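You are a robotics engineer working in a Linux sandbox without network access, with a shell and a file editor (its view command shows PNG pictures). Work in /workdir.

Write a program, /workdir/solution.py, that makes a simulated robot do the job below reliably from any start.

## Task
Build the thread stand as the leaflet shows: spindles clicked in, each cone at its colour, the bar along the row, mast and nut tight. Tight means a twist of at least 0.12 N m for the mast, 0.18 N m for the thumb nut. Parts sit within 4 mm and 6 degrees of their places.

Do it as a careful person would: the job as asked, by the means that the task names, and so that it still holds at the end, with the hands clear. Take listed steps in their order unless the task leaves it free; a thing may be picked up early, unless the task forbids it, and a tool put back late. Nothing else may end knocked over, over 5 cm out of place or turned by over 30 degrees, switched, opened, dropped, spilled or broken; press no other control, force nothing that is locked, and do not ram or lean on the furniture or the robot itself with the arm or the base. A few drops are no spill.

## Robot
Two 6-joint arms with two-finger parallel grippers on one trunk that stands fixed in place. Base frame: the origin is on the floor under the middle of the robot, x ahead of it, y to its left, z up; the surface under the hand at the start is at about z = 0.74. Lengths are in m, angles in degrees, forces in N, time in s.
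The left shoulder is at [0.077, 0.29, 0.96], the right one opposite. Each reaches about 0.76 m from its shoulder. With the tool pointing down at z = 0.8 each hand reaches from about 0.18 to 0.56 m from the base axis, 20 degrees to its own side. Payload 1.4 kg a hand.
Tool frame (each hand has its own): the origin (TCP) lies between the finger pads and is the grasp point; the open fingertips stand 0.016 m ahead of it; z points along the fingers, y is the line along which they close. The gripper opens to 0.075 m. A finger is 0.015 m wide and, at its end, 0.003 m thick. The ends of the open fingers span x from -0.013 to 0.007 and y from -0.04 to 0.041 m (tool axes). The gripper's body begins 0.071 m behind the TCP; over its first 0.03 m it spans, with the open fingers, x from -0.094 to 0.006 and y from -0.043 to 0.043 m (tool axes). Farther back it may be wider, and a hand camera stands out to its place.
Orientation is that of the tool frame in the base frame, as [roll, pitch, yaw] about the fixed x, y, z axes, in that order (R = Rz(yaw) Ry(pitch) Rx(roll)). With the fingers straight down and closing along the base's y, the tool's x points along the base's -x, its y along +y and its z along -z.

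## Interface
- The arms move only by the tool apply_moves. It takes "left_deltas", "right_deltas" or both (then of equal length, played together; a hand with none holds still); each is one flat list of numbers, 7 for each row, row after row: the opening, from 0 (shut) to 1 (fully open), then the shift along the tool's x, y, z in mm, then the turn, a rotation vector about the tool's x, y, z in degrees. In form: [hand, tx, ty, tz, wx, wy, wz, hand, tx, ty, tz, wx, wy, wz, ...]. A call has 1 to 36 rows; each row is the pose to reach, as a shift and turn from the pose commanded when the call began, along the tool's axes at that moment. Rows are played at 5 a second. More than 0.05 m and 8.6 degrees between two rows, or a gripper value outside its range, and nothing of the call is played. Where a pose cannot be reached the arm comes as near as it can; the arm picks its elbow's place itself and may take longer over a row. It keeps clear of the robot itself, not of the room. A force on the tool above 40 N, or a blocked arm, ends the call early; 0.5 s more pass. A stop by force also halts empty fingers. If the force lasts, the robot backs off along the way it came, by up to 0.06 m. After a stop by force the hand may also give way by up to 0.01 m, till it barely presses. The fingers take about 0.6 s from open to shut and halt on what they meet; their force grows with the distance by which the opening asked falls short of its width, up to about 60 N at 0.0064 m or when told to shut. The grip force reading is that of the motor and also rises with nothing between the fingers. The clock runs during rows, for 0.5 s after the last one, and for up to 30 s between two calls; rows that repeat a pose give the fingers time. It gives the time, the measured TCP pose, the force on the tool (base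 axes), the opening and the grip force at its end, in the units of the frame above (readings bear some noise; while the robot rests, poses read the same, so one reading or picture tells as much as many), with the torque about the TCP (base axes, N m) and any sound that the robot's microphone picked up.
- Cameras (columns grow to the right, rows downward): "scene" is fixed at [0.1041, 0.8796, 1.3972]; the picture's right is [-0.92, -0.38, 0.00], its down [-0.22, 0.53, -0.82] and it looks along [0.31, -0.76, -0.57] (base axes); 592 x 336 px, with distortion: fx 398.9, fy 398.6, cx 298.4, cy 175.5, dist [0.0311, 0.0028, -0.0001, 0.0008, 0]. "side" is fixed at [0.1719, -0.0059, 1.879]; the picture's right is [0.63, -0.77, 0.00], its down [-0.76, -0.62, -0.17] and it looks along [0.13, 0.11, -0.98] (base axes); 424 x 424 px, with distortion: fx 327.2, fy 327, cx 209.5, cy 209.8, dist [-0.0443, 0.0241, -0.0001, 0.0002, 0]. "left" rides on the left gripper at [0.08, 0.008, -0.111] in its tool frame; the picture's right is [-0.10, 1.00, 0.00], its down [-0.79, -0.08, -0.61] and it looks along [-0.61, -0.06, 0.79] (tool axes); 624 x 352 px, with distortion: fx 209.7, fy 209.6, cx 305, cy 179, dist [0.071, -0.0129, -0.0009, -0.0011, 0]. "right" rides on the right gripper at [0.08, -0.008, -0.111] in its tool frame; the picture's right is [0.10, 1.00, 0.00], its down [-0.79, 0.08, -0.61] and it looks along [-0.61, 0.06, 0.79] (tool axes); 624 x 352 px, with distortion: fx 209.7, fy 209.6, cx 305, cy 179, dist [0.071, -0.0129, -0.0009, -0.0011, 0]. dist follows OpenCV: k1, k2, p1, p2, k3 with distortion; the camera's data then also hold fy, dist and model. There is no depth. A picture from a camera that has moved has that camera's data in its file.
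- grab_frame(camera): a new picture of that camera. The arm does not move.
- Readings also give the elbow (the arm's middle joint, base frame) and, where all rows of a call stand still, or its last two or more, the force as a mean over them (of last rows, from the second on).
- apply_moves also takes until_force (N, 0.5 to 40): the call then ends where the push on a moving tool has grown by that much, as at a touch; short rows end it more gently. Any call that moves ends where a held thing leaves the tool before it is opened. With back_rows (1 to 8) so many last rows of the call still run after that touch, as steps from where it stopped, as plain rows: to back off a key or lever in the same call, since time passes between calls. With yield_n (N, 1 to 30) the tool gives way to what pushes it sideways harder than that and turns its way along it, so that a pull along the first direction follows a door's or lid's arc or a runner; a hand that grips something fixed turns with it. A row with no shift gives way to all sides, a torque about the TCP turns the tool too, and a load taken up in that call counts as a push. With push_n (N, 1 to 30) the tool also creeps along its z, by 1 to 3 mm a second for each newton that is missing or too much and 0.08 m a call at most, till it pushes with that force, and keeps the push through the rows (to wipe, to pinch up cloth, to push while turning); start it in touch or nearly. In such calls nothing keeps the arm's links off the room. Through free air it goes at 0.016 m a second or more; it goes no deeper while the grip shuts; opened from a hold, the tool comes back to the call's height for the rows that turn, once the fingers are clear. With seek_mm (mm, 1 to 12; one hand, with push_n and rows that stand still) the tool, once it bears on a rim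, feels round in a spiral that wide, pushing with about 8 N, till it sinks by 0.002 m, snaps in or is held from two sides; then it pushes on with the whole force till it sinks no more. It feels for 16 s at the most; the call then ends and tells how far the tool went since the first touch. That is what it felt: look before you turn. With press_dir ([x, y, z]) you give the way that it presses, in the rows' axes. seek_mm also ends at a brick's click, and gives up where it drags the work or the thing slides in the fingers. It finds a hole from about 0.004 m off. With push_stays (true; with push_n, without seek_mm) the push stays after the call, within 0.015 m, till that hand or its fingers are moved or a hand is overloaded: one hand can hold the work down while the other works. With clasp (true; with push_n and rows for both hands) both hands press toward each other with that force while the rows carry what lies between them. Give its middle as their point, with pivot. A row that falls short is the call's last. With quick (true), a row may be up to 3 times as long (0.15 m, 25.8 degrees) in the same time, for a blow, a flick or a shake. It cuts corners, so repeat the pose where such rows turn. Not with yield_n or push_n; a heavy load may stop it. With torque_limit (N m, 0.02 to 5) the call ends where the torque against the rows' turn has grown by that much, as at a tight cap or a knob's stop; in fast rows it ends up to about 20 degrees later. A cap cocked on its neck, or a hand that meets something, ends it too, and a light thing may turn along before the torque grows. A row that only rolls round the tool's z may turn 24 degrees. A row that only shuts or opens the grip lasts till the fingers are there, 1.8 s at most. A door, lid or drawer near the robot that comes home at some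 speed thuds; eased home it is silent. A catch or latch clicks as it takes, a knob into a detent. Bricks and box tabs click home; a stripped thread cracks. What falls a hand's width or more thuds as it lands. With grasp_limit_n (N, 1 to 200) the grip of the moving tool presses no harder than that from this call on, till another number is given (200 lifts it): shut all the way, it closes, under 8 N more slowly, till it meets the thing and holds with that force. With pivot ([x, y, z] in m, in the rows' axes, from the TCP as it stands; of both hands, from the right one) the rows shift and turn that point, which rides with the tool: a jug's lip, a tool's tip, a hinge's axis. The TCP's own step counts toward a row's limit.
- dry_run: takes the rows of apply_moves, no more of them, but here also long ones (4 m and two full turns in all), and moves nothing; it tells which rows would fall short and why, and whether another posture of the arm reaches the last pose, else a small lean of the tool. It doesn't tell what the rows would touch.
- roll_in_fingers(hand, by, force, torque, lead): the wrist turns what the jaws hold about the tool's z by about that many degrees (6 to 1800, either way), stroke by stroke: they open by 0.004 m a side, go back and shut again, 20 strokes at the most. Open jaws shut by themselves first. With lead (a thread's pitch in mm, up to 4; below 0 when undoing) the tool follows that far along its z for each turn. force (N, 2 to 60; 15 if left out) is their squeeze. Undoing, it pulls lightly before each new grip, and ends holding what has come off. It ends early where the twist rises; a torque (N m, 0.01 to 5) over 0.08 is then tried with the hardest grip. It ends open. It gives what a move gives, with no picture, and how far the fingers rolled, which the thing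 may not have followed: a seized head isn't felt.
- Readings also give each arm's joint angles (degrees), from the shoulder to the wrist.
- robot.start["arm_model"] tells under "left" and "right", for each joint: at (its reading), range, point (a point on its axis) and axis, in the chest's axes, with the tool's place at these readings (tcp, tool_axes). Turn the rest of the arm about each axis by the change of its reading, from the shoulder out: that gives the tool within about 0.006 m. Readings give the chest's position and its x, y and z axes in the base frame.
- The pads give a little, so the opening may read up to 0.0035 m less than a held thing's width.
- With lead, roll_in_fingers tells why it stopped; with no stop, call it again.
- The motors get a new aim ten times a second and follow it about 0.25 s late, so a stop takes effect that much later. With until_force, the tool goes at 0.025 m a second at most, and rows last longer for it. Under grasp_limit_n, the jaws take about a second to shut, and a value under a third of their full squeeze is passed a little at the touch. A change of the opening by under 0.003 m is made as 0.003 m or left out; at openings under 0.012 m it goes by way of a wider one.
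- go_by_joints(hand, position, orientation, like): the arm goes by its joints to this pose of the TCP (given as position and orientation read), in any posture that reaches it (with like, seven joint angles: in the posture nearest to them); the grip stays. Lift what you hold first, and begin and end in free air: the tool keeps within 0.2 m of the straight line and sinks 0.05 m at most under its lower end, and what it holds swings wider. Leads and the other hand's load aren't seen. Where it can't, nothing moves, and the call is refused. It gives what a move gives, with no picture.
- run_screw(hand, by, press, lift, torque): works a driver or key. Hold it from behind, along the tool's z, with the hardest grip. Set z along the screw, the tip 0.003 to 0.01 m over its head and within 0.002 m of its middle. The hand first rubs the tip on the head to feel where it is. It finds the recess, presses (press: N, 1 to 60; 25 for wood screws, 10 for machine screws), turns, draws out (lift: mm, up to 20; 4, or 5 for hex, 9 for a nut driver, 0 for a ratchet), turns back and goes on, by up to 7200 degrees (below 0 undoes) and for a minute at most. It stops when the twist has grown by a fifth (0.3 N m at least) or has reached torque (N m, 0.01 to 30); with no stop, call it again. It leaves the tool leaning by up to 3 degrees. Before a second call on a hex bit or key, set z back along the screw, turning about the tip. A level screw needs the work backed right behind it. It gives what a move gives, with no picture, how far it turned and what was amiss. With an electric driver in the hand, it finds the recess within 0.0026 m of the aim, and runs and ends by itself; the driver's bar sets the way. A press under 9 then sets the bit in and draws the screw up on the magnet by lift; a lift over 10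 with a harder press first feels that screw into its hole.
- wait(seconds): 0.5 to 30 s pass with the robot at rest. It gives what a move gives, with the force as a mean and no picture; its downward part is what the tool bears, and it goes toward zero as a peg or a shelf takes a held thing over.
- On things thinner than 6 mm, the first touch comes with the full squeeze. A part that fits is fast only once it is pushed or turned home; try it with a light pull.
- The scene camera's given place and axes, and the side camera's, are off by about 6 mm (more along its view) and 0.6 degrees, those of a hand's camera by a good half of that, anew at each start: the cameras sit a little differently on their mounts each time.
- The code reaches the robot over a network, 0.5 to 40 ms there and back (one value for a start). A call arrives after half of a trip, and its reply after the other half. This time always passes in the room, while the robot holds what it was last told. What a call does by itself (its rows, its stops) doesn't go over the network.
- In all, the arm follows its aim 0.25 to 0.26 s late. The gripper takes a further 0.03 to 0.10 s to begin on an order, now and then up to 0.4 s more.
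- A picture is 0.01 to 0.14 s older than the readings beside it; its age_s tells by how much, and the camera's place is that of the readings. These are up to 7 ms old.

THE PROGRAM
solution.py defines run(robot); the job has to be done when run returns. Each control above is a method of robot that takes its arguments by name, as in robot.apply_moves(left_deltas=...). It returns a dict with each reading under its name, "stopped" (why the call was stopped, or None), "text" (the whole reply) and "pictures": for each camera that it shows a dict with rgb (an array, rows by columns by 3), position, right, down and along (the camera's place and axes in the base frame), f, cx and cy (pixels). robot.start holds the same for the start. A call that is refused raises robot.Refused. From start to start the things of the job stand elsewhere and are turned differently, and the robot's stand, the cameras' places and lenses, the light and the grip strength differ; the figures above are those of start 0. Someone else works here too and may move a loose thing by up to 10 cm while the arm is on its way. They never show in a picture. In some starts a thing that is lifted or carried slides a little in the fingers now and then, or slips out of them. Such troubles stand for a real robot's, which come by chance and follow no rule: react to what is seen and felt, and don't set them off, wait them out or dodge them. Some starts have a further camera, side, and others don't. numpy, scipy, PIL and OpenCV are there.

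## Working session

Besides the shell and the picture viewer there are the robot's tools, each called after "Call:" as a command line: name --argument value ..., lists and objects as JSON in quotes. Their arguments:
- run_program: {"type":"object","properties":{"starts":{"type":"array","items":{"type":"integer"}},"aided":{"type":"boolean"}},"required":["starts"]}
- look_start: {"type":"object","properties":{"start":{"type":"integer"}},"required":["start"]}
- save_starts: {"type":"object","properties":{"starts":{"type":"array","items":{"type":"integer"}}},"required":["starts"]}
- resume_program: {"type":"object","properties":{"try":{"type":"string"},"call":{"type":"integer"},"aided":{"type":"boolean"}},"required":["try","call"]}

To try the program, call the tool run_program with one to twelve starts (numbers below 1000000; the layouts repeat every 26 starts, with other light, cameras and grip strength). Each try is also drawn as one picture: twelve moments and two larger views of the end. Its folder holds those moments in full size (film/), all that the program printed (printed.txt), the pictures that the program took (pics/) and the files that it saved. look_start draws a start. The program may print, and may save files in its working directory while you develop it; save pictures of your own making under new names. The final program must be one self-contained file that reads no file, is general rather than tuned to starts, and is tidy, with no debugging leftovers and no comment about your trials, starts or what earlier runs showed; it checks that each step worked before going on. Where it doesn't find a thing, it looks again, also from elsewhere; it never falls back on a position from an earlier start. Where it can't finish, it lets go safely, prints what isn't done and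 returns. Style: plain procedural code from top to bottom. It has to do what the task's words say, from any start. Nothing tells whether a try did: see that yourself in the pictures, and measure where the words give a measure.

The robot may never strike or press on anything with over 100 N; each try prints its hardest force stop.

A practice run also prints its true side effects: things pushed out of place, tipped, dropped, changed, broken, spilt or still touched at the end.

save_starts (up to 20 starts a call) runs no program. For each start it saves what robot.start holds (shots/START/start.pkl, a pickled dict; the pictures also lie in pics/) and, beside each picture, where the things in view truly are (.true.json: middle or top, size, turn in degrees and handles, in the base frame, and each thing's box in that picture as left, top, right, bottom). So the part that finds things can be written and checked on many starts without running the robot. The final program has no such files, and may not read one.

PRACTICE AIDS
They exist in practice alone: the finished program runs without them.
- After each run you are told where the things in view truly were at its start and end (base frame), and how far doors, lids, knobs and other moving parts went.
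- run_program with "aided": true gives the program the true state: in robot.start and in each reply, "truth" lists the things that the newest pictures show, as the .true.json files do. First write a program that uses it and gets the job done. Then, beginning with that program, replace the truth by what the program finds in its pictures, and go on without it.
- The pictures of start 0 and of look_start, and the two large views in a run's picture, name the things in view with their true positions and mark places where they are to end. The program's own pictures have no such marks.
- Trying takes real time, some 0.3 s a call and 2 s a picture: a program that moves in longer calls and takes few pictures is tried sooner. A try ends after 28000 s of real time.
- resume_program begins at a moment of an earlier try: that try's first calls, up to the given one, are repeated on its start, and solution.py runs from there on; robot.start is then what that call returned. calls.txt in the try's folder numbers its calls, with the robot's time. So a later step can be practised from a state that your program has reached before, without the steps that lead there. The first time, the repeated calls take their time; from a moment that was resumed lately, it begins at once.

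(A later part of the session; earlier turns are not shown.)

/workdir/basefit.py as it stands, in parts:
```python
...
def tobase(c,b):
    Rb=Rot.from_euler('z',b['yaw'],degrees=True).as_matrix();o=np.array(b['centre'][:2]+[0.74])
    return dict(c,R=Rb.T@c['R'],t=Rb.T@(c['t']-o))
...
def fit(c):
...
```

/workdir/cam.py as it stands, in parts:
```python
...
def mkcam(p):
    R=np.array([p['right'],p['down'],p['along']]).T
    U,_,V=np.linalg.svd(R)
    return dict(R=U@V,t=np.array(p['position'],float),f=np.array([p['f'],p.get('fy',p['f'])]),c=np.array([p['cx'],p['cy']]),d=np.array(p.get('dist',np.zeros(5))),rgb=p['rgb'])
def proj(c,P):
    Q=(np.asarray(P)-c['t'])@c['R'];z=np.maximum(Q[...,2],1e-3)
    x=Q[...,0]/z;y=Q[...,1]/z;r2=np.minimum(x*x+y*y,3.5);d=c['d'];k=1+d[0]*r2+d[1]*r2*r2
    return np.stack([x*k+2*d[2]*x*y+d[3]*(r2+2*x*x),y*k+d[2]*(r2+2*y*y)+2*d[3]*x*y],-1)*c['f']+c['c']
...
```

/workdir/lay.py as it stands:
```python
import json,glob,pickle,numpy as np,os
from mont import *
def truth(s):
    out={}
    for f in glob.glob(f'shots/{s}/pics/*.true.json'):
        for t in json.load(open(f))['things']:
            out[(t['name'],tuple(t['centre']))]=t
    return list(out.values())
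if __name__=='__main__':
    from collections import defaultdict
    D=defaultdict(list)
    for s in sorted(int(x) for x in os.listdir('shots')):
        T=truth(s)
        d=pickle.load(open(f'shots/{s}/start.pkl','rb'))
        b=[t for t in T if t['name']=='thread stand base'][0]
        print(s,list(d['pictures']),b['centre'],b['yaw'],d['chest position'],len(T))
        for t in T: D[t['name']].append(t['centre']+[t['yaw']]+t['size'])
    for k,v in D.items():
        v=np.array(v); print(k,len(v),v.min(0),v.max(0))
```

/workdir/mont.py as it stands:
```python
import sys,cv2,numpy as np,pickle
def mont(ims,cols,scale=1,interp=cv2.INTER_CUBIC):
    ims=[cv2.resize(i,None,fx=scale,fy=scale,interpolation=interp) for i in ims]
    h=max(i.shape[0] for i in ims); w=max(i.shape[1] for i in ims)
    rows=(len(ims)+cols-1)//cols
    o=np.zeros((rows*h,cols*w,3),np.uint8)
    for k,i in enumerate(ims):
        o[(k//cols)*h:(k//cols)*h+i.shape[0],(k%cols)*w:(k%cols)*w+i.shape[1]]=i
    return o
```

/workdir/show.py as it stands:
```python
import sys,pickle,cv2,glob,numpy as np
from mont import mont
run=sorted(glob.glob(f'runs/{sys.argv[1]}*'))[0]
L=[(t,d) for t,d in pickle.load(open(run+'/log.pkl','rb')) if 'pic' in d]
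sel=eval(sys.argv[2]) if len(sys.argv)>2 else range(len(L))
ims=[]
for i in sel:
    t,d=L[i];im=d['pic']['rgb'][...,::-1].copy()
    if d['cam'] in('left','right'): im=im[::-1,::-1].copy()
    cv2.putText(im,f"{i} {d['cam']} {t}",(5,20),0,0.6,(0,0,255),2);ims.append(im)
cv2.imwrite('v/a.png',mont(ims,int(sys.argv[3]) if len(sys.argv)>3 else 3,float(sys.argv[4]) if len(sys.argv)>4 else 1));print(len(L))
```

Call:
run_program --starts '[1,2,3,4,5,6,7,8,9,10]' --aided true

```text
start 1: the program ran to its end; ended at 97 s after 36 calls; force stops 0; side effects: none; picture: runs/037_start1/film.png
truly, at the start (base frame, m): thread stand base middle [0.42, 0.034, 0.755], turned -95.0 degrees; cone dish middle [0.612, -0.39, 0.747], turned -3.0 degrees; cone adapter middle [0.49, 0.332, 0.761], turned 42.0 degrees; yellow thread cone middle [0.413, 0.294, 0.796], turned -100.0 degrees; cone dish middle [0.452, -0.289, 0.747], turned 85.0 degrees; cone adapter middle [0.559, 0.234, 0.761], turned 79.0 degrees; orange thread cone middle [0.3, 0.273, 0.796], turned -170.0 degrees; cone dish middle [0.292, -0.207, 0.747], turned -73.0 degrees; cone adapter middle [0.571, 0.159, 0.761], turned -15.0 degrees; teal thread cone middle [0.453, 0.437, 0.796], turned -162.0 degrees; cone dish middle [0.296, -0.322, 0.747], turned -163.0 degrees; cone adapter middle [0.537, -0.014, 0.761], turned -90.0 degrees; purple thread cone middle [0.317, 0.444, 0.796], turned -152.0 degrees; thread guide bar middle [0.294, 0.025, 0.758], turned -78.0 degrees; spindle middle [0.545, -0.088, 0.799], turned -88.0 degrees; spindle middle [0.547, -0.133, 0.799], turned -88.0 degrees
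truly, at the end (base frame, m): thread stand base middle [0.42, 0.034, 0.755], turned -95.0 degrees; cone dish middle [0.612, -0.39, 0.747], turned -3.0 degrees; cone adapter middle [0.49, 0.332, 0.761], turned 42.0 degrees; yellow thread cone middle [0.413, 0.294, 0.796], turned -100.0 degrees; cone dish middle [0.452, -0.289, 0.747], turned 85.0 degrees; cone adapter middle [0.559, 0.234, 0.761], turned 79.0 degrees; orange thread cone middle [0.3, 0.273, 0.796], turned -170.0 degrees; cone dish middle [0.292, -0.207, 0.747], turned -73.0 degrees; cone adapter middle [0.571, 0.159, 0.761], turned -15.0 degrees; teal thread cone middle [0.453, 0.437, 0.796], turned -162.0 degrees; cone dish middle [0.296, -0.322, 0.747], turned -163.0 degrees; cone adapter middle [0.537, -0.014, 0.761], turned -90.0 degrees; purple thread cone middle [0.317, 0.444, 0.796], turned -152.0 degrees; thread guide bar middle [0.294, 0.025, 0.758], turned -78.0 degrees; spindle middle [0.545, -0.088, 0.799], turned -88.0 degrees; spindle middle [0.547, -0.133, 0.799], turned -88.0 degrees
   6   16.2 left [ 0.02 -0.12  0.34 -0.2   0.39  0.09]
   8   22.6 left [ 0.06  0.18 -0.41  0.49 -0.3  -0.01]
  10   27.4 left [ 0.15 -0.01  0.09  0.03  0.28  0.31]
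  12   30.0 left [-0.13 -0.03  0.26 -0.07 -0.51 -0.27]
  14   36.8 left [ 0.11  0.08  0.01 -0.19  0.3   0.34]
  16   43.3 left [ 0.07  0.03 -0.06  0.06 -0.06 -0.24]
  18   47.4 left [-0.17  0.37 -0.49  0.22  0.06 -0.21]
  22   59.3 right [-0.1   0.28  0.28  0.05 -0.21 -0.01]
  24   65.8 right [ 0.02  0.19 -0.17  0.29  0.11 -0.01]
  26   70.6 right [ 0.03 -0.1  -0.11  0.04  0.13  0.32]
  28   73.2 right [ 0.05  0.02 -0.16 -0.07 -0.05 -0.04]
  30   79.7 right [ 0.07  0.08 -0.16  0.14  0.03 -0.06]
  32   85.6 right [ 0.08  0.06 -0.18 -0.03 -0.01 -0.13]
  34   89.6 right [-0.05  0.21 -0.35  0.15 -0.01  0.15]

start 2: the program ran to its end; ended at 96 s after 36 calls; force stops 0; side effects: none; picture: runs/037_start2/film.png
truly, at the start (base frame, m): thread stand base middle [0.413, 0.072, 0.755], turned -90.0 degrees; cone dish middle [0.711, -0.237, 0.747], turned 98.0 degrees; cone adapter middle [0.521, 0.217, 0.761], turned -155.0 degrees; yellow thread cone middle [0.269, 0.219, 0.796], turned -99.0 degrees; cone dish middle [0.304, -0.27, 0.747], turned -174.0 degrees; cone adapter middle [0.578, 0.339, 0.761], turned 180.0 degrees; orange thread cone middle [0.395, 0.371, 0.796], turned -19.0 degrees; cone dish middle [0.395, -0.182, 0.747], turned -173.0 degrees; cone adapter middle [0.54, 0.136, 0.761], turned 98.0 degrees; teal thread cone middle [0.533, 0.526, 0.796], turned 35.0 degrees; cone dish middle [0.536, -0.361, 0.747], turned 123.0 degrees; cone adapter middle [0.612, -0.254, 0.761], turned -175.0 degrees; purple thread cone middle [0.387, 0.562, 0.796], turned -146.0 degrees; thread guide bar middle [0.268, -0.011, 0.758], turned -91.0 degrees; spindle middle [0.525, 0.035, 0.799], turned -80.0 degrees; spindle middle [0.533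, -0.01, 0.799], turned -80.0 degrees
truly, at the end (base frame, m): thread stand base middle [0.413, 0.072, 0.755], turned -90.0 degrees; cone dish middle [0.711, -0.237, 0.747], turned 98.0 degrees; cone adapter middle [0.521, 0.217, 0.761], turned -155.0 degrees; yellow thread cone middle [0.269, 0.219, 0.796], turned -99.0 degrees; cone dish middle [0.304, -0.27, 0.747], turned -174.0 degrees; cone adapter middle [0.578, 0.339, 0.761], turned 180.0 degrees; orange thread cone middle [0.395, 0.371, 0.796], turned -19.0 degrees; cone dish middle [0.395, -0.182, 0.747], turned -173.0 degrees; cone adapter middle [0.54, 0.136, 0.761], turned 98.0 degrees; teal thread cone middle [0.533, 0.526, 0.796], turned 35.0 degrees; cone dish middle [0.536, -0.361, 0.747], turned 123.0 degrees; cone adapter middle [0.612, -0.254, 0.761], turned -175.0 degrees; purple thread cone middle [0.387, 0.562, 0.796], turned -146.0 degrees; thread guide bar middle [0.268, -0.011, 0.758], turned -91.0 degrees; spindle middle [0.525, 0.035, 0.799], turned -80.0 degrees; spindle middle [0.533, -0.01, 0.799], turned -80.0 degrees
   6   15.4 left [ 0.11  0.08  0.09 -0.25  0.25  0.23]
   8   21.8 left [-0.2   0.22 -0.22  0.28 -0.31 -0.08]
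  10   26.6 left [ 0.04 -0.12  0.14  0.12  0.19 -0.06]
  12   29.2 left [ 0.03  0.03 -0.12  0.15  0.05  0.19]
  14   36.1 left [-0.29  0.05 -0.16  0.36  0.01 -0.11]
  16   42.5 left [-0.03  0.07  0.03  0.13 -0.13  0.07]
  18   46.5 left [ 0.04  0.24 -0.57 -0.01  0.07  0.04]
  22   58.5 right [ 0.09 -0.02  0.29 -0.03  0.15  0.01]
  24   64.9 right [ 0.    0.28 -0.38  0.34 -0.14 -0.11]
  26   69.7 right [ 0.1   0.04 -0.03  0.14  0.14 -0.01]
  28   72.3 right [ 0.1   0.39 -0.42  0.23 -0.09  0.23]
  30   78.8 right [ 0.15  0.08 -0.14  0.17 -0.08  0.  ]
  32   84.7 right [ 0.04 -0.11  0.07 -0.11  0.07  0.03]
  34   88.7 right [-0.22 -0.08  0.28 -0.18 -0.04  0.  ]

start 3: the program ran to its end; ended at 99 s after 36 calls; force stops 0; side effects: none; picture: runs/037_start3/film.png
truly, at the start (base frame, m): thread stand base middle [0.354, 0.019, 0.755], turned -89.0 degrees; cone dish middle [0.225, -0.225, 0.747], turned -151.0 degrees; cone adapter middle [0.481, 0.11, 0.761], turned -133.0 degrees; yellow thread cone middle [0.328, 0.272, 0.796], turned -94.0 degrees; cone dish middle [0.295, -0.4, 0.747], turned -11.0 degrees; cone adapter middle [0.567, 0.169, 0.761], turned -53.0 degrees; orange thread cone middle [0.357, 0.362, 0.796], turned 129.0 degrees; cone dish middle [0.345, -0.289, 0.747], turned 31.0 degrees; cone adapter middle [0.502, 0.181, 0.761], turned -134.0 degrees; teal thread cone middle [0.424, 0.469, 0.796], turned 14.0 degrees; cone dish middle [0.488, -0.311, 0.747], turned 9.0 degrees; cone adapter middle [0.585, 0.261, 0.761], turned -145.0 degrees; purple thread cone middle [0.22, 0.392, 0.796], turned 20.0 degrees; thread guide bar middle [0.246, 0.036, 0.758], turned -94.0 degrees; spindle middle [0.507, 0.014, 0.799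], turned -95.0 degrees; spindle middle [0.503, -0.031, 0.799], turned -95.0 degrees
truly, at the end (base frame, m): thread stand base middle [0.354, 0.019, 0.755], turned -89.0 degrees; cone dish middle [0.225, -0.225, 0.747], turned -151.0 degrees; cone adapter middle [0.481, 0.11, 0.761], turned -133.0 degrees; yellow thread cone middle [0.328, 0.272, 0.796], turned -94.0 degrees; cone dish middle [0.295, -0.4, 0.747], turned -11.0 degrees; cone adapter middle [0.567, 0.169, 0.761], turned -53.0 degrees; orange thread cone middle [0.357, 0.362, 0.796], turned 129.0 degrees; cone dish middle [0.345, -0.289, 0.747], turned 31.0 degrees; cone adapter middle [0.502, 0.181, 0.761], turned -134.0 degrees; teal thread cone middle [0.424, 0.469, 0.796], turned 14.0 degrees; cone dish middle [0.488, -0.311, 0.747], turned 9.0 degrees; cone adapter middle [0.585, 0.261, 0.761], turned -145.0 degrees; purple thread cone middle [0.22, 0.392, 0.796], turned 20.0 degrees; thread guide bar middle [0.246, 0.036, 0.758], turned -94.0 degrees; spindle middle [0.507, 0.014, 0.799], turned -95.0 degrees; spindle middle [0.503, -0.031, 0.799], turned -95.0 degrees
   6   18.2 left [ 0.09  0.01 -0.16 -0.17  0.02 -0.13]
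   8   24.9 left [ 0.06  0.08 -0.08  0.41 -0.07  0.02]
  10   29.7 left [ 0.04  0.01 -0.12  0.37  0.17  0.17]
  12   32.3 left [-0.14  0.07  0.24 -0.21 -0.06  0.02]
  14   39.1 left [-0.07  0.12 -0.2   0.06  0.06  0.17]
  16   45.6 left [-0.04  0.07  0.02  0.11 -0.   -0.13]
  18   49.6 left [ 0.14  0.02 -0.34  0.14  0.18  0.21]
  22   61.1 right [ 0.12 -0.26  0.42 -0.3   0.1   0.08]
  24   67.5 right [ 0.19  0.05 -0.23  0.27 -0.01  0.23]
  26   72.4 right [-0.17  0.03 -0.    0.23 -0.12 -0.08]
  28   75.0 right [ 0.03  0.25 -0.36  0.34  0.33  0.11]
  30   81.4 right [ 0.07  0.12 -0.16 -0.03  0.12  0.33]
  32   87.2 right [ 0.02 -0.01  0.01 -0.1  -0.   -0.12]
  34   91.2 right [-0.19 -0.01  0.25 -0.04 -0.41 -0.18]

start 4: the program ran to its end; ended at 100 s after 36 calls; force stops 0; side effects: none; picture: runs/037_start4/film.png
truly, at the start (base frame, m): thread stand base middle [0.395, 0.112, 0.755], turned -86.0 degrees; cone dish middle [0.303, -0.152, 0.747], turned -14.0 degrees; cone adapter middle [0.563, 0.102, 0.761], turned 110.0 degrees; yellow thread cone middle [0.494, 0.411, 0.796], turned -76.0 degrees; cone dish middle [0.372, -0.299, 0.747], turned -166.0 degrees; cone adapter middle [0.519, 0.298, 0.761], turned 50.0 degrees; orange thread cone middle [0.253, 0.313, 0.796], turned 11.0 degrees; cone dish middle [0.421, -0.154, 0.747], turned -55.0 degrees; cone adapter middle [0.61, 0.036, 0.761], turned 142.0 degrees; teal thread cone middle [0.407, 0.55, 0.796], turned 178.0 degrees; cone dish middle [0.527, -0.32, 0.747], turned 174.0 degrees; cone adapter middle [0.625, 0.289, 0.761], turned 48.0 degrees; purple thread cone middle [0.27, 0.422, 0.796], turned -132.0 degrees; thread guide bar middle [0.257, 0.089, 0.758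], turned -95.0 degrees; spindle middle [0.527, -0.039, 0.799], turned -72.0 degrees; spindle middle [0.541, -0.082, 0.799], turned -72.0 degrees
truly, at the end (base frame, m): thread stand base middle [0.395, 0.112, 0.755], turned -86.0 degrees; cone dish middle [0.303, -0.152, 0.747], turned -14.0 degrees; cone adapter middle [0.563, 0.102, 0.761], turned 110.0 degrees; yellow thread cone middle [0.494, 0.411, 0.796], turned -76.0 degrees; cone dish middle [0.372, -0.299, 0.747], turned -166.0 degrees; cone adapter middle [0.519, 0.298, 0.761], turned 50.0 degrees; orange thread cone middle [0.253, 0.313, 0.796], turned 11.0 degrees; cone dish middle [0.421, -0.154, 0.747], turned -55.0 degrees; cone adapter middle [0.61, 0.036, 0.761], turned 142.0 degrees; teal thread cone middle [0.407, 0.55, 0.796], turned 178.0 degrees; cone dish middle [0.527, -0.32, 0.747], turned 174.0 degrees; cone adapter middle [0.625, 0.289, 0.761], turned 48.0 degrees; purple thread cone middle [0.27, 0.422, 0.796], turned -132.0 degrees; thread guide bar middle [0.257, 0.089, 0.758], turned -95.0 degrees; spindle middle [0.527, -0.039, 0.799], turned -72.0 degrees; spindle middle [0.541, -0.082, 0.799], turned -72.0 degrees
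   6   17.9 left [ 0.08  0.15  0.17 -0.36  0.12  0.29]
   8   24.4 left [ 0.12  0.21  0.1   0.31 -0.04  0.23]
  10   29.2 left [ 0.07 -0.1   0.17  0.15  0.03 -0.21]
  12   31.9 left [-0.34  0.16  0.04 -0.26 -0.16 -0.17]
  14   38.7 left [-0.06  0.06 -0.35  0.36  0.02  0.25]
  16   45.2 left [ 0.09  0.01 -0.07 -0.02  0.09 -0.02]
  18   49.3 left [-0.02 -0.18  0.1   0.18 -0.03 -0.17]
  22   61.3 right [-0.01  0.2   0.04 -0.21  0.18 -0.11]
  24   67.7 right [-0.02  0.    0.16  0.52 -0.21  0.01]
  26   72.5 right [ 0.11  0.01 -0.23  0.52  0.42  0.2 ]
  28   75.2 right [ 0.02  0.18  0.1  -0.21 -0.02  0.04]
  30   81.7 right [-0.02 -0.32  0.07 -0.04  0.04 -0.34]
  32   87.5 right [-0.02 -0.05  0.08 -0.07 -0.2   0.11]
  34   91.7 right [-0.09 -0.01  0.09 -0.12  0.07 -0.15]

start 5: the program ran to its end; ended at 96 s after 36 calls; force stops 0; side effects: none; picture: runs/037_start5/film.png
truly, at the start (base frame, m): thread stand base middle [0.413, 0.025, 0.755], turned -90.0 degrees; cone dish middle [0.343, -0.268, 0.747], turned -109.0 degrees; cone adapter middle [0.611, 0.17, 0.761], turned -145.0 degrees; yellow thread cone middle [0.514, 0.263, 0.796], turned -43.0 degrees; cone dish middle [0.441, -0.216, 0.747], turned -175.0 degrees; cone adapter middle [0.316, 0.485, 0.761], turned 89.0 degrees; orange thread cone middle [0.304, 0.244, 0.796], turned -133.0 degrees; cone dish middle [0.48, -0.459, 0.747], turned -80.0 degrees; cone adapter middle [0.594, 0.057, 0.761], turned -130.0 degrees; teal thread cone middle [0.523, 0.412, 0.796], turned -3.0 degrees; cone dish middle [0.273, -0.413, 0.747], turned 61.0 degrees; cone adapter middle [0.548, 0.176, 0.761], turned -176.0 degrees; purple thread cone middle [0.314, 0.355, 0.796], turned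 109.0 degrees; thread guide bar middle [0.277, 0.024, 0.758], turned -103.0 degrees; spindle middle [0.538, -0.102, 0.799], turned -79.0 degrees; spindle middle [0.546, -0.146, 0.799], turned -79.0 degrees
truly, at the end (base frame, m): thread stand base middle [0.413, 0.025, 0.755], turned -90.0 degrees; cone dish middle [0.343, -0.268, 0.747], turned -109.0 degrees; cone adapter middle [0.611, 0.17, 0.761], turned -145.0 degrees; yellow thread cone middle [0.514, 0.263, 0.796], turned -43.0 degrees; cone dish middle [0.441, -0.216, 0.747], turned -175.0 degrees; cone adapter middle [0.316, 0.485, 0.761], turned 89.0 degrees; orange thread cone middle [0.304, 0.244, 0.796], turned -133.0 degrees; cone dish middle [0.48, -0.459, 0.747], turned -80.0 degrees; cone adapter middle [0.594, 0.057, 0.761], turned -130.0 degrees; teal thread cone middle [0.523, 0.412, 0.796], turned -3.0 degrees; cone dish middle [0.273, -0.413, 0.747], turned 61.0 degrees; cone adapter middle [0.548, 0.176, 0.761], turned -176.0 degrees; purple thread cone middle [0.314, 0.355, 0.796], turned 109.0 degrees; thread guide bar middle [0.277, 0.024, 0.758], turned -103.0 degrees; spindle middle [0.538, -0.102, 0.799], turned -79.0 degrees; spindle middle [0.546, -0.146, 0.799], turned -79.0 degrees
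   6   15.4 left [ 0.3   0.09  0.09 -0.08  0.14  0.32]
   8   21.8 left [ 0.    0.03 -0.08  0.26  0.18 -0.  ]
  10   26.6 left [ 0.12  0.09  0.39 -0.38  0.02  0.21]
  12   29.2 left [-0.13  0.1   0.25 -0.32 -0.25 -0.17]
  14   36.0 left [ 0.05 -0.39  0.51 -0.42  0.1   0.19]
  16   41.8 left [ 0.06  0.19 -0.61  0.28  0.1  -0.1 ]
  18   45.8 left [-0.17 -0.36  0.15  0.04 -0.11 -0.22]
  22   57.7 right [-0.01  0.28  0.11 -0.43  0.13  0.06]
  24   64.1 right [-0.15 -0.22 -0.2   0.38 -0.17 -0.4 ]
  26   68.9 right [ 0.19 -0.2   0.14  0.25  0.3   0.34]
  28   71.5 right [-0.   -0.47  0.85 -0.65 -0.17  0.26]
  30   78.0 right [ 0.13  0.1  -0.13  0.23  0.2   0.03]
  32   83.8 right [ 0.08 -0.04 -0.33  0.03 -0.1  -0.14]
  34   88.0 right [-0.09  0.62 -0.87  0.22 -0.09 -0.1 ]

start 6: the program ran to its end; ended at 99 s after 36 calls; force stops 0; side effects: none; picture: runs/037_start6/film.png
truly, at the start (base frame, m): thread stand base middle [0.411, 0.041, 0.755], turned -99.0 degrees; cone dish middle [0.286, -0.266, 0.747], turned 93.0 degrees; cone adapter middle [0.556, 0.237, 0.761], turned -69.0 degrees; yellow thread cone middle [0.348, 0.312, 0.796], turned -111.0 degrees; cone dish middle [0.294, -0.416, 0.747], turned 51.0 degrees; cone adapter middle [0.607, 0.127, 0.761], turned 132.0 degrees; orange thread cone middle [0.25, 0.275, 0.796], turned 55.0 degrees; cone dish middle [0.404, -0.241, 0.747], turned 88.0 degrees; cone adapter middle [0.531, 0.097, 0.761], turned -158.0 degrees; teal thread cone middle [0.423, 0.398, 0.796], turned -177.0 degrees; cone dish middle [0.444, -0.427, 0.747], turned -170.0 degrees; cone adapter middle [0.569, 0.007, 0.761], turned 133.0 degrees; purple thread cone middle [0.41, 0.499, 0.796], turned -105.0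 degrees; thread guide bar middle [0.285, 0.003, 0.758], turned -85.0 degrees; spindle middle [0.541, -0.074, 0.799], turned -83.0 degrees; spindle middle [0.546, -0.119, 0.799], turned -83.0 degrees
truly, at the end (base frame, m): thread stand base middle [0.411, 0.041, 0.755], turned -99.0 degrees; cone dish middle [0.286, -0.266, 0.747], turned 93.0 degrees; cone adapter middle [0.556, 0.237, 0.761], turned -69.0 degrees; yellow thread cone middle [0.348, 0.312, 0.796], turned -111.0 degrees; cone dish middle [0.294, -0.416, 0.747], turned 51.0 degrees; cone adapter middle [0.607, 0.127, 0.761], turned 132.0 degrees; orange thread cone middle [0.25, 0.275, 0.796], turned 55.0 degrees; cone dish middle [0.404, -0.241, 0.747], turned 88.0 degrees; cone adapter middle [0.531, 0.097, 0.761], turned -158.0 degrees; teal thread cone middle [0.423, 0.398, 0.796], turned -177.0 degrees; cone dish middle [0.444, -0.427, 0.747], turned -170.0 degrees; cone adapter middle [0.569, 0.007, 0.761], turned 133.0 degrees; purple thread cone middle [0.41, 0.499, 0.796], turned -105.0 degrees; thread guide bar middle [0.285, 0.003, 0.758], turned -85.0 degrees; spindle middle [0.541, -0.074, 0.799], turned -83.0 degrees; spindle middle [0.546, -0.119, 0.799], turned -83.0 degrees
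   6   16.7 left [ 0.1  -0.02  0.16 -0.27  0.01  0.22]
   8   23.3 left [-0.16  0.16  0.01  0.3   0.02 -0.19]
  10   28.1 left [0.01 0.09 0.1  0.17 0.06 0.28]
  12   30.8 left [ 0.08  0.12  0.12 -0.09  0.   -0.03]
  14   37.6 left [-0.2  -0.09 -0.01  0.04 -0.2  -0.2 ]
  16   44.2 left [ 0.08 -0.27  0.41 -0.15  0.05 -0.14]
  18   48.2 left [ 0.11  0.21 -0.21  0.1  -0.03  0.01]
  22   60.2 right [ 0.12  0.13  0.45 -0.38  0.04 -0.1 ]
  24   66.6 right [-0.07 -0.01  0.13  0.29 -0.   -0.29]
  26   71.5 right [-0.12 -0.33  0.24  0.06  0.15  0.2 ]
  28   74.1 right [ 0.01 -0.06  0.12  0.03  0.02 -0.19]
  30   80.6 right [ 0.19  0.05 -0.47  0.15  0.16  0.35]
  32   86.5 right [-0.05 -0.15  0.48 -0.43 -0.14 -0.29]
  34   90.5 right [ 0.01  0.35 -0.61  0.06 -0.21  0.01]

start 7: the program ran to its end; ended at 97 s after 36 calls; force stops 0; side effects: none; picture: runs/037_start7/film.png
truly, at the start (base frame, m): thread stand base middle [0.413, 0.075, 0.755], turned -90.0 degrees; cone dish middle [0.428, -0.172, 0.747], turned -85.0 degrees; cone adapter middle [0.612, 0.139, 0.761], turned -169.0 degrees; yellow thread cone middle [0.397, 0.307, 0.796], turned -88.0 degrees; cone dish middle [0.389, -0.387, 0.747], turned -27.0 degrees; cone adapter middle [0.54, 0.093, 0.761], turned -96.0 degrees; orange thread cone middle [0.299, 0.302, 0.796], turned -9.0 degrees; cone dish middle [0.282, -0.147, 0.747], turned 10.0 degrees; cone adapter middle [0.591, 0.265, 0.761], turned 88.0 degrees; teal thread cone middle [0.439, 0.437, 0.796], turned -170.0 degrees; cone dish middle [0.377, -0.273, 0.747], turned -61.0 degrees; cone adapter middle [0.519, 0.175, 0.761], turned -114.0 degrees; purple thread cone middle [0.293, 0.453, 0.796], turned 48.0 degrees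; thread guide bar middle [0.315, 0.084, 0.758], turned -86.0 degrees; spindle middle [0.554, 0.011, 0.799], turned -95.0 degrees; spindle middle [0.551, -0.034, 0.799], turned -95.0 degrees
truly, at the end (base frame, m): thread stand base middle [0.413, 0.075, 0.755], turned -90.0 degrees; cone dish middle [0.428, -0.172, 0.747], turned -85.0 degrees; cone adapter middle [0.612, 0.139, 0.761], turned -169.0 degrees; yellow thread cone middle [0.397, 0.307, 0.796], turned -88.0 degrees; cone dish middle [0.389, -0.387, 0.747], turned -27.0 degrees; cone adapter middle [0.54, 0.093, 0.761], turned -96.0 degrees; orange thread cone middle [0.299, 0.302, 0.796], turned -9.0 degrees; cone dish middle [0.282, -0.147, 0.747], turned 10.0 degrees; cone adapter middle [0.591, 0.265, 0.761], turned 88.0 degrees; teal thread cone middle [0.439, 0.437, 0.796], turned -170.0 degrees; cone dish middle [0.377, -0.273, 0.747], turned -61.0 degrees; cone adapter middle [0.519, 0.175, 0.761], turned -114.0 degrees; purple thread cone middle [0.293, 0.453, 0.796], turned 48.0 degrees; thread guide bar middle [0.315, 0.084, 0.758], turned -86.0 degrees; spindle middle [0.554, 0.011, 0.799], turned -95.0 degrees; spindle middle [0.551, -0.034, 0.799], turned -95.0 degrees
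   6   16.1 left [-0.15  0.15 -0.36  0.21  0.12 -0.12]
   8   22.6 left [ 0.16 -0.13  0.08  0.4  -0.1   0.08]
  10   27.4 left [ 0.07 -0.02  0.06  0.07  0.29  0.32]
  12   30.0 left [-0.    0.09 -0.01 -0.11 -0.31 -0.16]
  14   36.9 left [-0.07  0.04  0.16 -0.23  0.19  0.1 ]
  16   43.4 left [ 0.3   0.07 -0.2   0.25  0.06  0.27]
  18   47.4 left [-0.1  -0.22  0.52 -0.11  0.01  0.  ]
  22   59.2 right [-0.07 -0.07 -0.05 -0.03  0.12  0.18]
  24   65.6 right [ 0.    0.42 -0.48  0.45  0.02 -0.4 ]
  26   70.5 right [-0.1  -0.01 -0.12  0.06  0.02  0.1 ]
  28   73.2 right [ 0.06  0.39 -0.48  0.27  0.03  0.02]
  30   79.7 right [ 0.2   0.05  0.1  -0.15  0.02 -0.13]
  32   85.5 right [-0.23 -0.26  0.21 -0.13 -0.31 -0.14]
  34   89.5 right [-0.12 -0.03 -0.08  0.11 -0.05  0.02]

start 8: the program ran to its end; ended at 97 s after 36 calls; force stops 0; side effects: none; picture: runs/037_start8/film.png
truly, at the start (base frame, m): thread stand base middle [0.354, -0.039, 0.755], turned -95.0 degrees; cone dish middle [0.231, -0.25, 0.747], turned 9.0 degrees; cone adapter middle [0.486, 0.102, 0.761], turned -32.0 degrees; yellow thread cone middle [0.368, 0.233, 0.796], turned 61.0 degrees; cone dish middle [0.274, -0.443, 0.747], turned 176.0 degrees; cone adapter middle [0.282, 0.236, 0.761], turned 16.0 degrees; orange thread cone middle [0.194, 0.223, 0.796], turned 41.0 degrees; cone dish middle [0.431, -0.499, 0.747], turned 78.0 degrees; cone adapter middle [0.578, 0.14, 0.761], turned -154.0 degrees; teal thread cone middle [0.469, 0.42, 0.796], turned 129.0 degrees; cone dish middle [0.448, -0.355, 0.747], turned -173.0 degrees; cone adapter middle [0.353, 0.31, 0.761], turned 8.0 degrees; purple thread cone middle [0.219, 0.381, 0.796], turned -11.0 degrees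; thread guide bar middle [0.219, -0.017, 0.758], turned -99.0 degrees; spindle middle [0.503, -0.095, 0.799], turned -100.0 degrees; spindle middle [0.495, -0.139, 0.799], turned -100.0 degrees
truly, at the end (base frame, m): thread stand base middle [0.354, -0.039, 0.755], turned -95.0 degrees; cone dish middle [0.231, -0.25, 0.747], turned 9.0 degrees; cone adapter middle [0.486, 0.102, 0.761], turned -32.0 degrees; yellow thread cone middle [0.368, 0.233, 0.796], turned 61.0 degrees; cone dish middle [0.274, -0.443, 0.747], turned 176.0 degrees; cone adapter middle [0.282, 0.236, 0.761], turned 16.0 degrees; orange thread cone middle [0.194, 0.223, 0.796], turned 41.0 degrees; cone dish middle [0.431, -0.499, 0.747], turned 78.0 degrees; cone adapter middle [0.578, 0.14, 0.761], turned -154.0 degrees; teal thread cone middle [0.469, 0.42, 0.796], turned 129.0 degrees; cone dish middle [0.448, -0.355, 0.747], turned -173.0 degrees; cone adapter middle [0.353, 0.31, 0.761], turned 8.0 degrees; purple thread cone middle [0.219, 0.381, 0.796], turned -11.0 degrees; thread guide bar middle [0.219, -0.017, 0.758], turned -99.0 degrees; spindle middle [0.503, -0.095, 0.799], turned -100.0 degrees; spindle middle [0.495, -0.139, 0.799], turned -100.0 degrees
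   6   16.6 left [-0.25  0.25 -0.2   0.02 -0.01  0.15]
   8   23.0 left [-0.18  0.16 -0.45  0.2  -0.37 -0.34]
  10   27.7 left [ 0.2  -0.    0.37 -0.22  0.25  0.09]
  12   30.3 left [ 0.32 -0.1   0.43 -0.21  0.01  0.42]
  14   37.1 left [-0.13  0.15 -0.27  0.09  0.01 -0.17]
  16   43.6 left [ 0.08 -0.2  -0.17  0.07 -0.23 -0.19]
  18   47.6 left [ 0.12 -0.44  0.57 -0.1  -0.01 -0.06]
  22   59.4 right [ 0.08 -0.03  0.32 -0.4   0.22  0.15]
  24   65.8 right [ 0.14 -0.25  0.14  0.32  0.2   0.04]
  26   70.5 right [0.33 0.   0.17 0.02 0.11 0.42]
  28   73.1 right [-0.02 -0.28  0.64 -0.37  0.05 -0.16]
  30   79.5 right [ 0.05  0.01  0.4  -0.29 -0.21  0.06]
  32   85.3 right [-0.02  0.06  0.08 -0.3  -0.11 -0.13]
  34   89.3 right [ 0.09  0.29 -0.66  0.3   0.1   0.03]

start 9: the program ran to its end; ended at 99 s after 36 calls; force stops 0; side effects: none; picture: runs/037_start9/film.png
truly, at the start (base frame, m): thread stand base middle [0.4, 0.043, 0.755], turned -91.0 degrees; cone dish middle [0.277, -0.171, 0.747], turned 169.0 degrees; cone adapter middle [0.581, 0.355, 0.761], turned 12.0 degrees; yellow thread cone middle [0.408, 0.353, 0.796], turned -75.0 degrees; cone dish middle [0.42, -0.231, 0.747], turned -108.0 degrees; cone adapter middle [0.556, 0.186, 0.761], turned 148.0 degrees; orange thread cone middle [0.291, 0.284, 0.796], turned 165.0 degrees; cone dish middle [0.307, -0.363, 0.747], turned -84.0 degrees; cone adapter middle [0.5, 0.119, 0.761], turned -33.0 degrees; teal thread cone middle [0.468, 0.495, 0.796], turned -43.0 degrees; cone dish middle [0.411, -0.383, 0.747], turned -125.0 degrees; cone adapter middle [0.57, 0.057, 0.761], turned -124.0 degrees; purple thread cone middle [0.369, 0.496, 0.796], turned 156.0 degrees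; thread guide bar middle [0.302, 0.073, 0.758], turned -94.0 degrees; spindle middle [0.568, -0.013, 0.799], turned -91.0 degrees; spindle middle [0.567, -0.058, 0.799], turned -91.0 degrees
truly, at the end (base frame, m): thread stand base middle [0.4, 0.043, 0.755], turned -91.0 degrees; cone dish middle [0.277, -0.171, 0.747], turned 169.0 degrees; cone adapter middle [0.581, 0.355, 0.761], turned 12.0 degrees; yellow thread cone middle [0.408, 0.353, 0.796], turned -75.0 degrees; cone dish middle [0.42, -0.231, 0.747], turned -108.0 degrees; cone adapter middle [0.556, 0.186, 0.761], turned 148.0 degrees; orange thread cone middle [0.291, 0.284, 0.796], turned 165.0 degrees; cone dish middle [0.307, -0.363, 0.747], turned -84.0 degrees; cone adapter middle [0.5, 0.119, 0.761], turned -33.0 degrees; teal thread cone middle [0.468, 0.495, 0.796], turned -43.0 degrees; cone dish middle [0.411, -0.383, 0.747], turned -125.0 degrees; cone adapter middle [0.57, 0.057, 0.761], turned -124.0 degrees; purple thread cone middle [0.369, 0.496, 0.796], turned 156.0 degrees; thread guide bar middle [0.302, 0.073, 0.758], turned -94.0 degrees; spindle middle [0.568, -0.013, 0.799], turned -91.0 degrees; spindle middle [0.567, -0.058, 0.799], turned -91.0 degrees
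   6   17.7 left [ 0.02  0.05  0.09 -0.09  0.22 -0.03]
   8   24.2 left [ 0.   -0.11 -0.1   0.24 -0.08  0.04]
  10   29.0 left [ 0.25 -0.    0.24 -0.04  0.19  0.34]
  12   31.6 left [ 0.03  0.32 -0.32  0.09  0.12  0.16]
  14   38.4 left [-0.01  0.12 -0.1   0.24 -0.14  0.16]
  16   44.9 left [-0.03 -0.04  0.07 -0.03  0.02 -0.13]
  18   48.9 left [-0.06 -0.1   0.12 -0.08  0.08 -0.17]
  22   60.8 right [-0.    0.04  0.19 -0.46 -0.1   0.13]
  24   67.2 right [ 0.04  0.08 -0.1   0.36  0.01 -0.03]
  26   72.0 right [-0.16 -0.15  0.26  0.01  0.07  0.11]
  28   74.6 right [ 0.06  0.15 -0.02 -0.22  0.02 -0.28]
  30   81.0 right [ 0.08 -0.08 -0.09 -0.33 -0.01  0.17]
  32   86.9 right [ 0.08  0.1  -0.1  -0.05  0.18 -0.04]
  34   90.9 right [-0.19 -0.09  0.1  -0.08 -0.12  0.17]

start 10: the program ran to its end; ended at 97 s after 36 calls; force stops 0; side effects: none; picture: runs/037_start10/film.png
truly, at the start (base frame, m): thread stand base middle [0.403, -0.015, 0.755], turned -84.0 degrees; cone dish middle [0.317, -0.366, 0.747], turned -151.0 degrees; cone adapter middle [0.527, 0.062, 0.761], turned 154.0 degrees; yellow thread cone middle [0.432, 0.305, 0.796], turned -159.0 degrees; cone dish middle [0.433, -0.267, 0.747], turned -137.0 degrees; cone adapter middle [0.344, 0.222, 0.761], turned -45.0 degrees; orange thread cone middle [0.268, 0.219, 0.796], turned -176.0 degrees; cone dish middle [0.314, -0.484, 0.747], turned -99.0 degrees; cone adapter middle [0.505, -0.032, 0.761], turned 84.0 degrees; teal thread cone middle [0.527, 0.405, 0.796], turned -145.0 degrees; cone dish middle [0.511, -0.467, 0.747], turned 90.0 degrees; cone adapter middle [0.232, -0.121, 0.761], turned -173.0 degrees; purple thread cone middle [0.32, 0.433, 0.796],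 turned -4.0 degrees; thread guide bar middle [0.29, -0.03, 0.758], turned -90.0 degrees; spindle middle [0.541, -0.133, 0.799], turned -72.0 degrees; spindle middle [0.554, -0.176, 0.799], turned -72.0 degrees
truly, at the end (base frame, m): thread stand base middle [0.403, -0.015, 0.755], turned -84.0 degrees; cone dish middle [0.317, -0.366, 0.747], turned -151.0 degrees; cone adapter middle [0.527, 0.062, 0.761], turned 154.0 degrees; yellow thread cone middle [0.432, 0.305, 0.796], turned -159.0 degrees; cone dish middle [0.433, -0.267, 0.747], turned -137.0 degrees; cone adapter middle [0.344, 0.222, 0.761], turned -45.0 degrees; orange thread cone middle [0.268, 0.219, 0.796], turned -176.0 degrees; cone dish middle [0.314, -0.484, 0.747], turned -99.0 degrees; cone adapter middle [0.505, -0.032, 0.761], turned 84.0 degrees; teal thread cone middle [0.527, 0.405, 0.796], turned -145.0 degrees; cone dish middle [0.511, -0.467, 0.747], turned 90.0 degrees; cone adapter middle [0.232, -0.121, 0.761], turned -173.0 degrees; purple thread cone middle [0.32, 0.433, 0.796], turned -4.0 degrees; thread guide bar middle [0.29, -0.03, 0.758], turned -90.0 degrees; spindle middle [0.541, -0.133, 0.799], turned -72.0 degrees; spindle middle [0.554, -0.176, 0.799], turned -72.0 degrees
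   6   16.4 left [ 0.07 -0.26  0.48 -0.45  0.04  0.27]
   8   22.7 left [-0.09 -0.27  0.18 -0.12 -0.17  0.12]
  10   27.7 left [ 0.03 -0.02 -0.05  0.03 -0.1  -0.06]
  12   30.3 left [ 0.05  0.1  -0.2   0.45  0.09  0.27]
  14   37.1 left [ 0.09  0.02  0.13 -0.21  0.18  0.51]
  16   43.6 left [-0.04 -0.2   0.26  0.1  -0.17 -0.26]
  18   47.6 left [-0.13  0.01  0.18 -0.31 -0.2  -0.23]
  22   59.4 right [-0.22 -0.03  0.16 -0.39 -0.03  0.03]
  24   65.8 right [-0.07  0.17 -0.15  0.38 -0.48  0.09]
  26   70.6 right [ 0.07  0.06 -0.31  0.3   0.3  -0.03]
  28   73.1 right [ 0.01  0.13 -0.26 -0.13 -0.25  0.02]
  30   79.6 right [ 0.16 -0.   -0.21 -0.03  0.17  0.09]
  32   85.4 right [-0.12 -0.28  0.18 -0.06 -0.2  -0.04]
  34   89.5 right [-0.06 -0.08  0.13 -0.12 -0.13 -0.04]
```

```bash
cd /workdir; python show.py 037_start8 "range(14)" 4 0.7
```

```text
14
```

View /workdir/v/a.png

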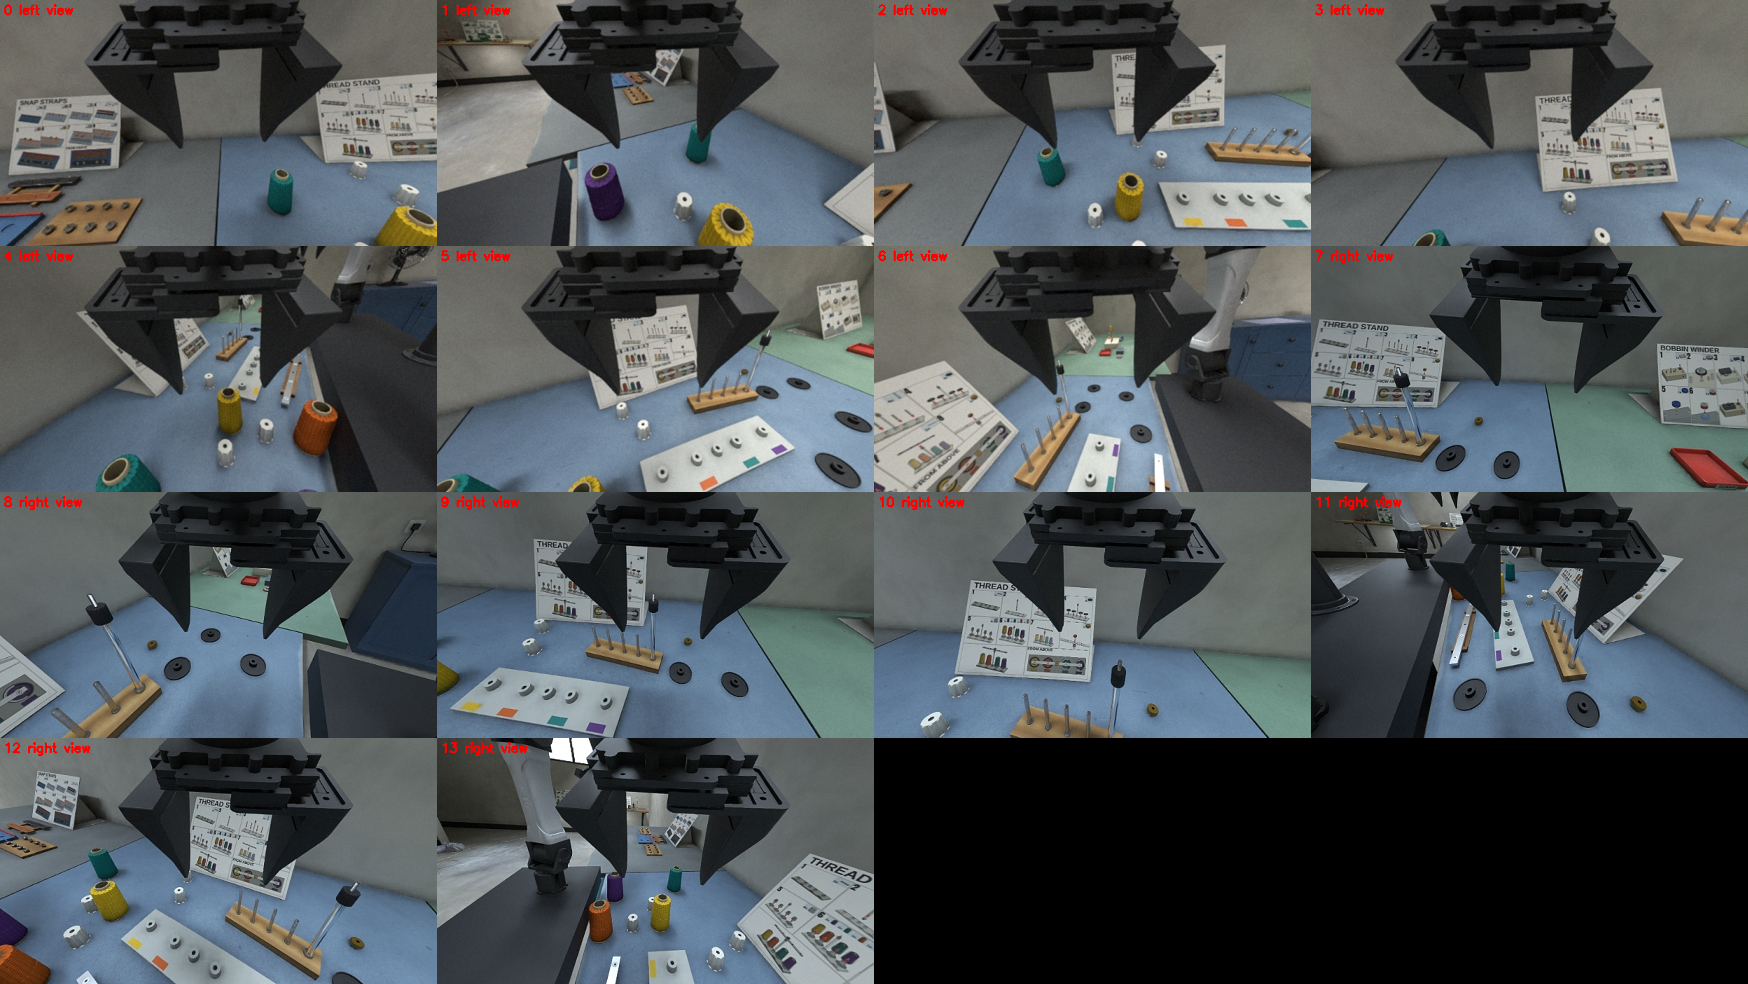

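```bash
cd /workdir; export OMP_NUM_THREADS=1 OPENBLAS_NUM_THREADS=1; python - <<'E'
import pickle,numpy as np
from cam import *
np.set_printoptions(precision=2,suppress=True,linewidth=190)
for s in range(1,11):
    L=pickle.load(open(f'runs/037_start{s}/log.pkl','rb'))
    for h in('left','right'):
        out=[]
        for t,d in L[1:]:
            if d['cam']!=h:continue
            c=mkcam(d['pic']);X,Y=np.meshgrid(np.arange(.25,.65,.01),np.arange(-.45,.45,.01));uv=proj(c,np.c_[X.ravel(),Y.ravel(),0*X.ravel()+.74]).astype(int)
            ok=(uv>0).all(1)&(uv<[624,352]).all(1);px=c['rgb'][uv[ok,1],uv[ok,0]].astype(float)
            px=px[(px[:,2]>1.12*px[:,0])&(px[:,2]>50)&(px[:,1]<px[:,2])&(px[:,1]>px[:,0])];out.append(np.median(px,0))
        out=np.array(out);print(s,h,out[:,2].astype(int),np.median(out/out[:,2:],0)[:2],(out/out[:,2:]).std(0)[:2])
E
```

```text
1 left [140 148 161 179 168 195 202] [0.74 0.89] [0.01 0.01]
1 right [157 164 154 153 156 150 155] [0.8  0.92] [0.01 0.01]
2 left [135 160 136 136 142 151 144] [0.7  0.84] [0.01 0.01]
2 right [150 154 147 153 152 160 152] [0.71 0.84] [0.01 0.01]
3 left [125 119 113 120 123 123 114] [0.89 0.96] [0.01 0.  ]
3 right [120 118 120 112 125 121 129] [0.85 0.95] [0.01 0.  ]
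4 left [184 172 176 170 183 181 168] [0.85 0.92] [0.01 0.  ]
4 right [194 190 200 203 205 203 212] [0.82 0.91] [0.01 0.  ]
5 left [176 163 158 158 161 165 158] [0.74 0.87] [0.01 0.  ]
5 right [153 156 151 155 146 147 154] [0.85 0.93] [0. 0.]
6 left [137 151 143 145 143 143 144] [0.8  0.92] [0. 0.]
6 right [150 163 167 150 150 152 147] [0.88 0.94] [0. 0.]
7 left [188 179 178 167 183 175 170] [0.8  0.91] [0.   0.01]
7 right [189 190 226 197 206 198 228] [0.78 0.91] [0.01 0.01]
8 left [139 146 148 146 135 161 177] [0.73 0.86] [0.01 0.01]
8 right [143 154 140 157 146 155 151] [0.64 0.82] [0. 0.]
9 left [138 129 135 124 130 134 144] [0.88 0.96] [0. 0.]
9 right [135 146 137 130 142 138 148] [0.86 0.94] [0. 0.]
10 left [124 123 136 124 127 126 129] [0.76 0.88] [0.01 0.01]
10 right [125 118 119 129 123 124 117] [0.76 0.89] [0.   0.01]
```

```bash
cd /workdir; export OMP_NUM_THREADS=1 OPENBLAS_NUM_THREADS=1; cat > col1.py <<'E'
from basefit import *
from lay import truth
from collections import defaultdict
np.set_printoptions(precision=2,suppress=True,linewidth=190)
D=defaultdict(list);ims=[]
for s in range(1,11):
    L=pickle.load(open(f'runs/037_start{s}/log.pkl','rb'));T=truth(s);b=[t for t in T if 'base' in t['name']][0]
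    Rb=Rot.from_euler('z',b['yaw'],degrees=True).as_matrix();ob=np.array(b['centre'][:2]+[0.74])
    for h in('left','right'):
        px=[];V=[d for t,d in L[1:] if d['cam']==h]
        for d in V:
            c=mkcam(d['pic']);X,Y=np.meshgrid(np.arange(.25,.65,.01),np.arange(-.45,.45,.01));uv=proj(c,np.c_[X.ravel(),Y.ravel(),0*X.ravel()+.74]).astype(int)
            ok=(uv>0).all(1)&(uv<[624,150]).all(1);px.append(c['rgb'][uv[ok,1],uv[ok,0]].astype(float))
        px=np.vstack(px);ch=px/px.sum(1,keepdims=True).clip(1);m=np.median(ch,0);tab=np.median(px[np.abs(ch-m).max(1)<0.015],0)
        for i in(2,5):
            c,q,n,ok,res=fit(tobase(mkcam(V[i]['pic']),b))
            if (np.abs(res)<0.6).sum()<80:continue
            c=dict(c,R=Rb@c['R'],t=Rb@c['t']+ob);img=c['rgb']/tab
            if i==5 and h=='right':ims.append((img*[110,130,160]).clip(0,255).astype('u1')[::-1,::-1,::-1])
            def S(name,P):
                uv=np.round(proj(c,np.atleast_2d(P))).astype(int)
                for u,v in uv:
                    if 0<u<623 and 0<v<351 and (v<150 or u<110 or u>520):D[name].append(np.r_[img[v,u],s])
            for u,nm in zip((-.14,-.056,.056,.14),('yellow','orange','teal','purple')):S('label '+nm,ob+Rb@[u,-.039,.013]);S('plate',ob+Rb@[u*.75,-.02,.013])
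            for t in T:
                p=np.array(t['centre'][:2]+[0.74]);e=(c['t']-p)*[1,1,0];e/=np.linalg.norm(e);f=np.cross([0,0,1],e)
                ring=lambda r,z:np.array([p+r*(np.cos(a)*e+np.sin(a)*f)+[0,0,z] for a in(-.7,0,.7)])
                if 'thread cone' in t['name']:S(t['name'],np.r_[ring(.027,.06),ring(.02,.103)])
                if 'dish' in t['name']:S('dish',ring(.02,.003));S('table',ring(.05,0))
                if 'adapter' in t['name']:S('adapter side',ring(.016,.02));S('adapter top',ring(.009,.042))
                if 'bar' in t['name']:d=np.array([np.cos(np.radians(t['yaw'])),np.sin(np.radians(t['yaw'])),0]);S('bar',[p+d*u+[0,0,.022] for u in(-.1,-.03,.03,.1)])
                if 'spindle' in t['name']:d=np.array([np.cos(np.radians(t['yaw'])),np.sin(np.radians(t['yaw'])),0]);S('rack',p+np.cross(d,[0,0,1])*.018+[0,0,.022]);S('rackside',p+np.cross(d,[0,0,1])*.03+[0,0,.011]);S('spindle',p+[0,0,.08])
for k,v in sorted(D.items()):
    v=np.array(v)[:,:3]*[.78,.89,1];s=v.sum(1)+0.15;F=np.c_[(v[:,0]-v[:,1])/s,((v[:,0]+v[:,1])/2-v[:,2])/s,v.max(1)]
    print('%-20s'%k,len(v),*np.percentile(F,[5,50,95],axis=0).T)
cv2.imwrite('v/a.png',mont(ims,3,0.8))
E
python col1.py
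```

```text
adapter side         257 [-0.01  0.    0.01] [0.   0.01 0.02] [0.65 0.81 1.09]
adapter top          211 [-0.02  0.01  0.02] [-0.01  0.02  0.03] [1.27 1.55 1.81]
bar                  88 [-0.02  0.    0.01] [-0.03 -0.    0.02] [1.2  1.48 1.91]
dish                 251 [-0.01  0.    0.01] [-0.01  0.    0.01] [0.32 0.4  0.51]
label orange         39 [0.16 0.26 0.28] [0.2  0.26 0.27] [1.15 1.37 1.59]
label purple         38 [0.1  0.11 0.12] [-0.14 -0.13 -0.12] [0.7  0.9  1.04]
label teal           39 [-0.23 -0.22 -0.19] [-0.1  -0.09 -0.08] [0.73 0.86 1.  ]
label yellow         35 [0.01 0.08 0.09] [0.2  0.29 0.31] [1.16 1.41 1.67]
orange thread cone   80 [0.19 0.29 0.34] [0.23 0.31 0.35] [0.69 1.27 1.59]
plate                157 [-0.01  0.    0.01] [-0.    0.02  0.02] [1.08 1.27 1.48]
purple thread cone   83 [0.1  0.13 0.16] [-0.18 -0.15 -0.09] [0.33 0.61 0.99]
rack                 62 [0.09 0.11 0.12] [0.16 0.18 0.19] [1.02 1.09 1.24]
rackside             74 [0.06 0.07 0.09] [0.11 0.13 0.15] [0.42 0.51 0.64]
spindle              18 [-0.02  0.    0.02] [-0.04 -0.01  0.02] [0.62 0.72 0.83]
table                248 [-0.04 -0.04 -0.03] [-0.06 -0.06 -0.05] [0.89 1.04 1.26]
teal thread cone     82 [-0.35 -0.29 -0.21] [-0.15 -0.12 -0.08] [0.4  0.64 0.97]
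yellow thread cone   105 [0.04 0.09 0.11] [0.27 0.34 0.39] [0.75 1.25 1.7 ]
```

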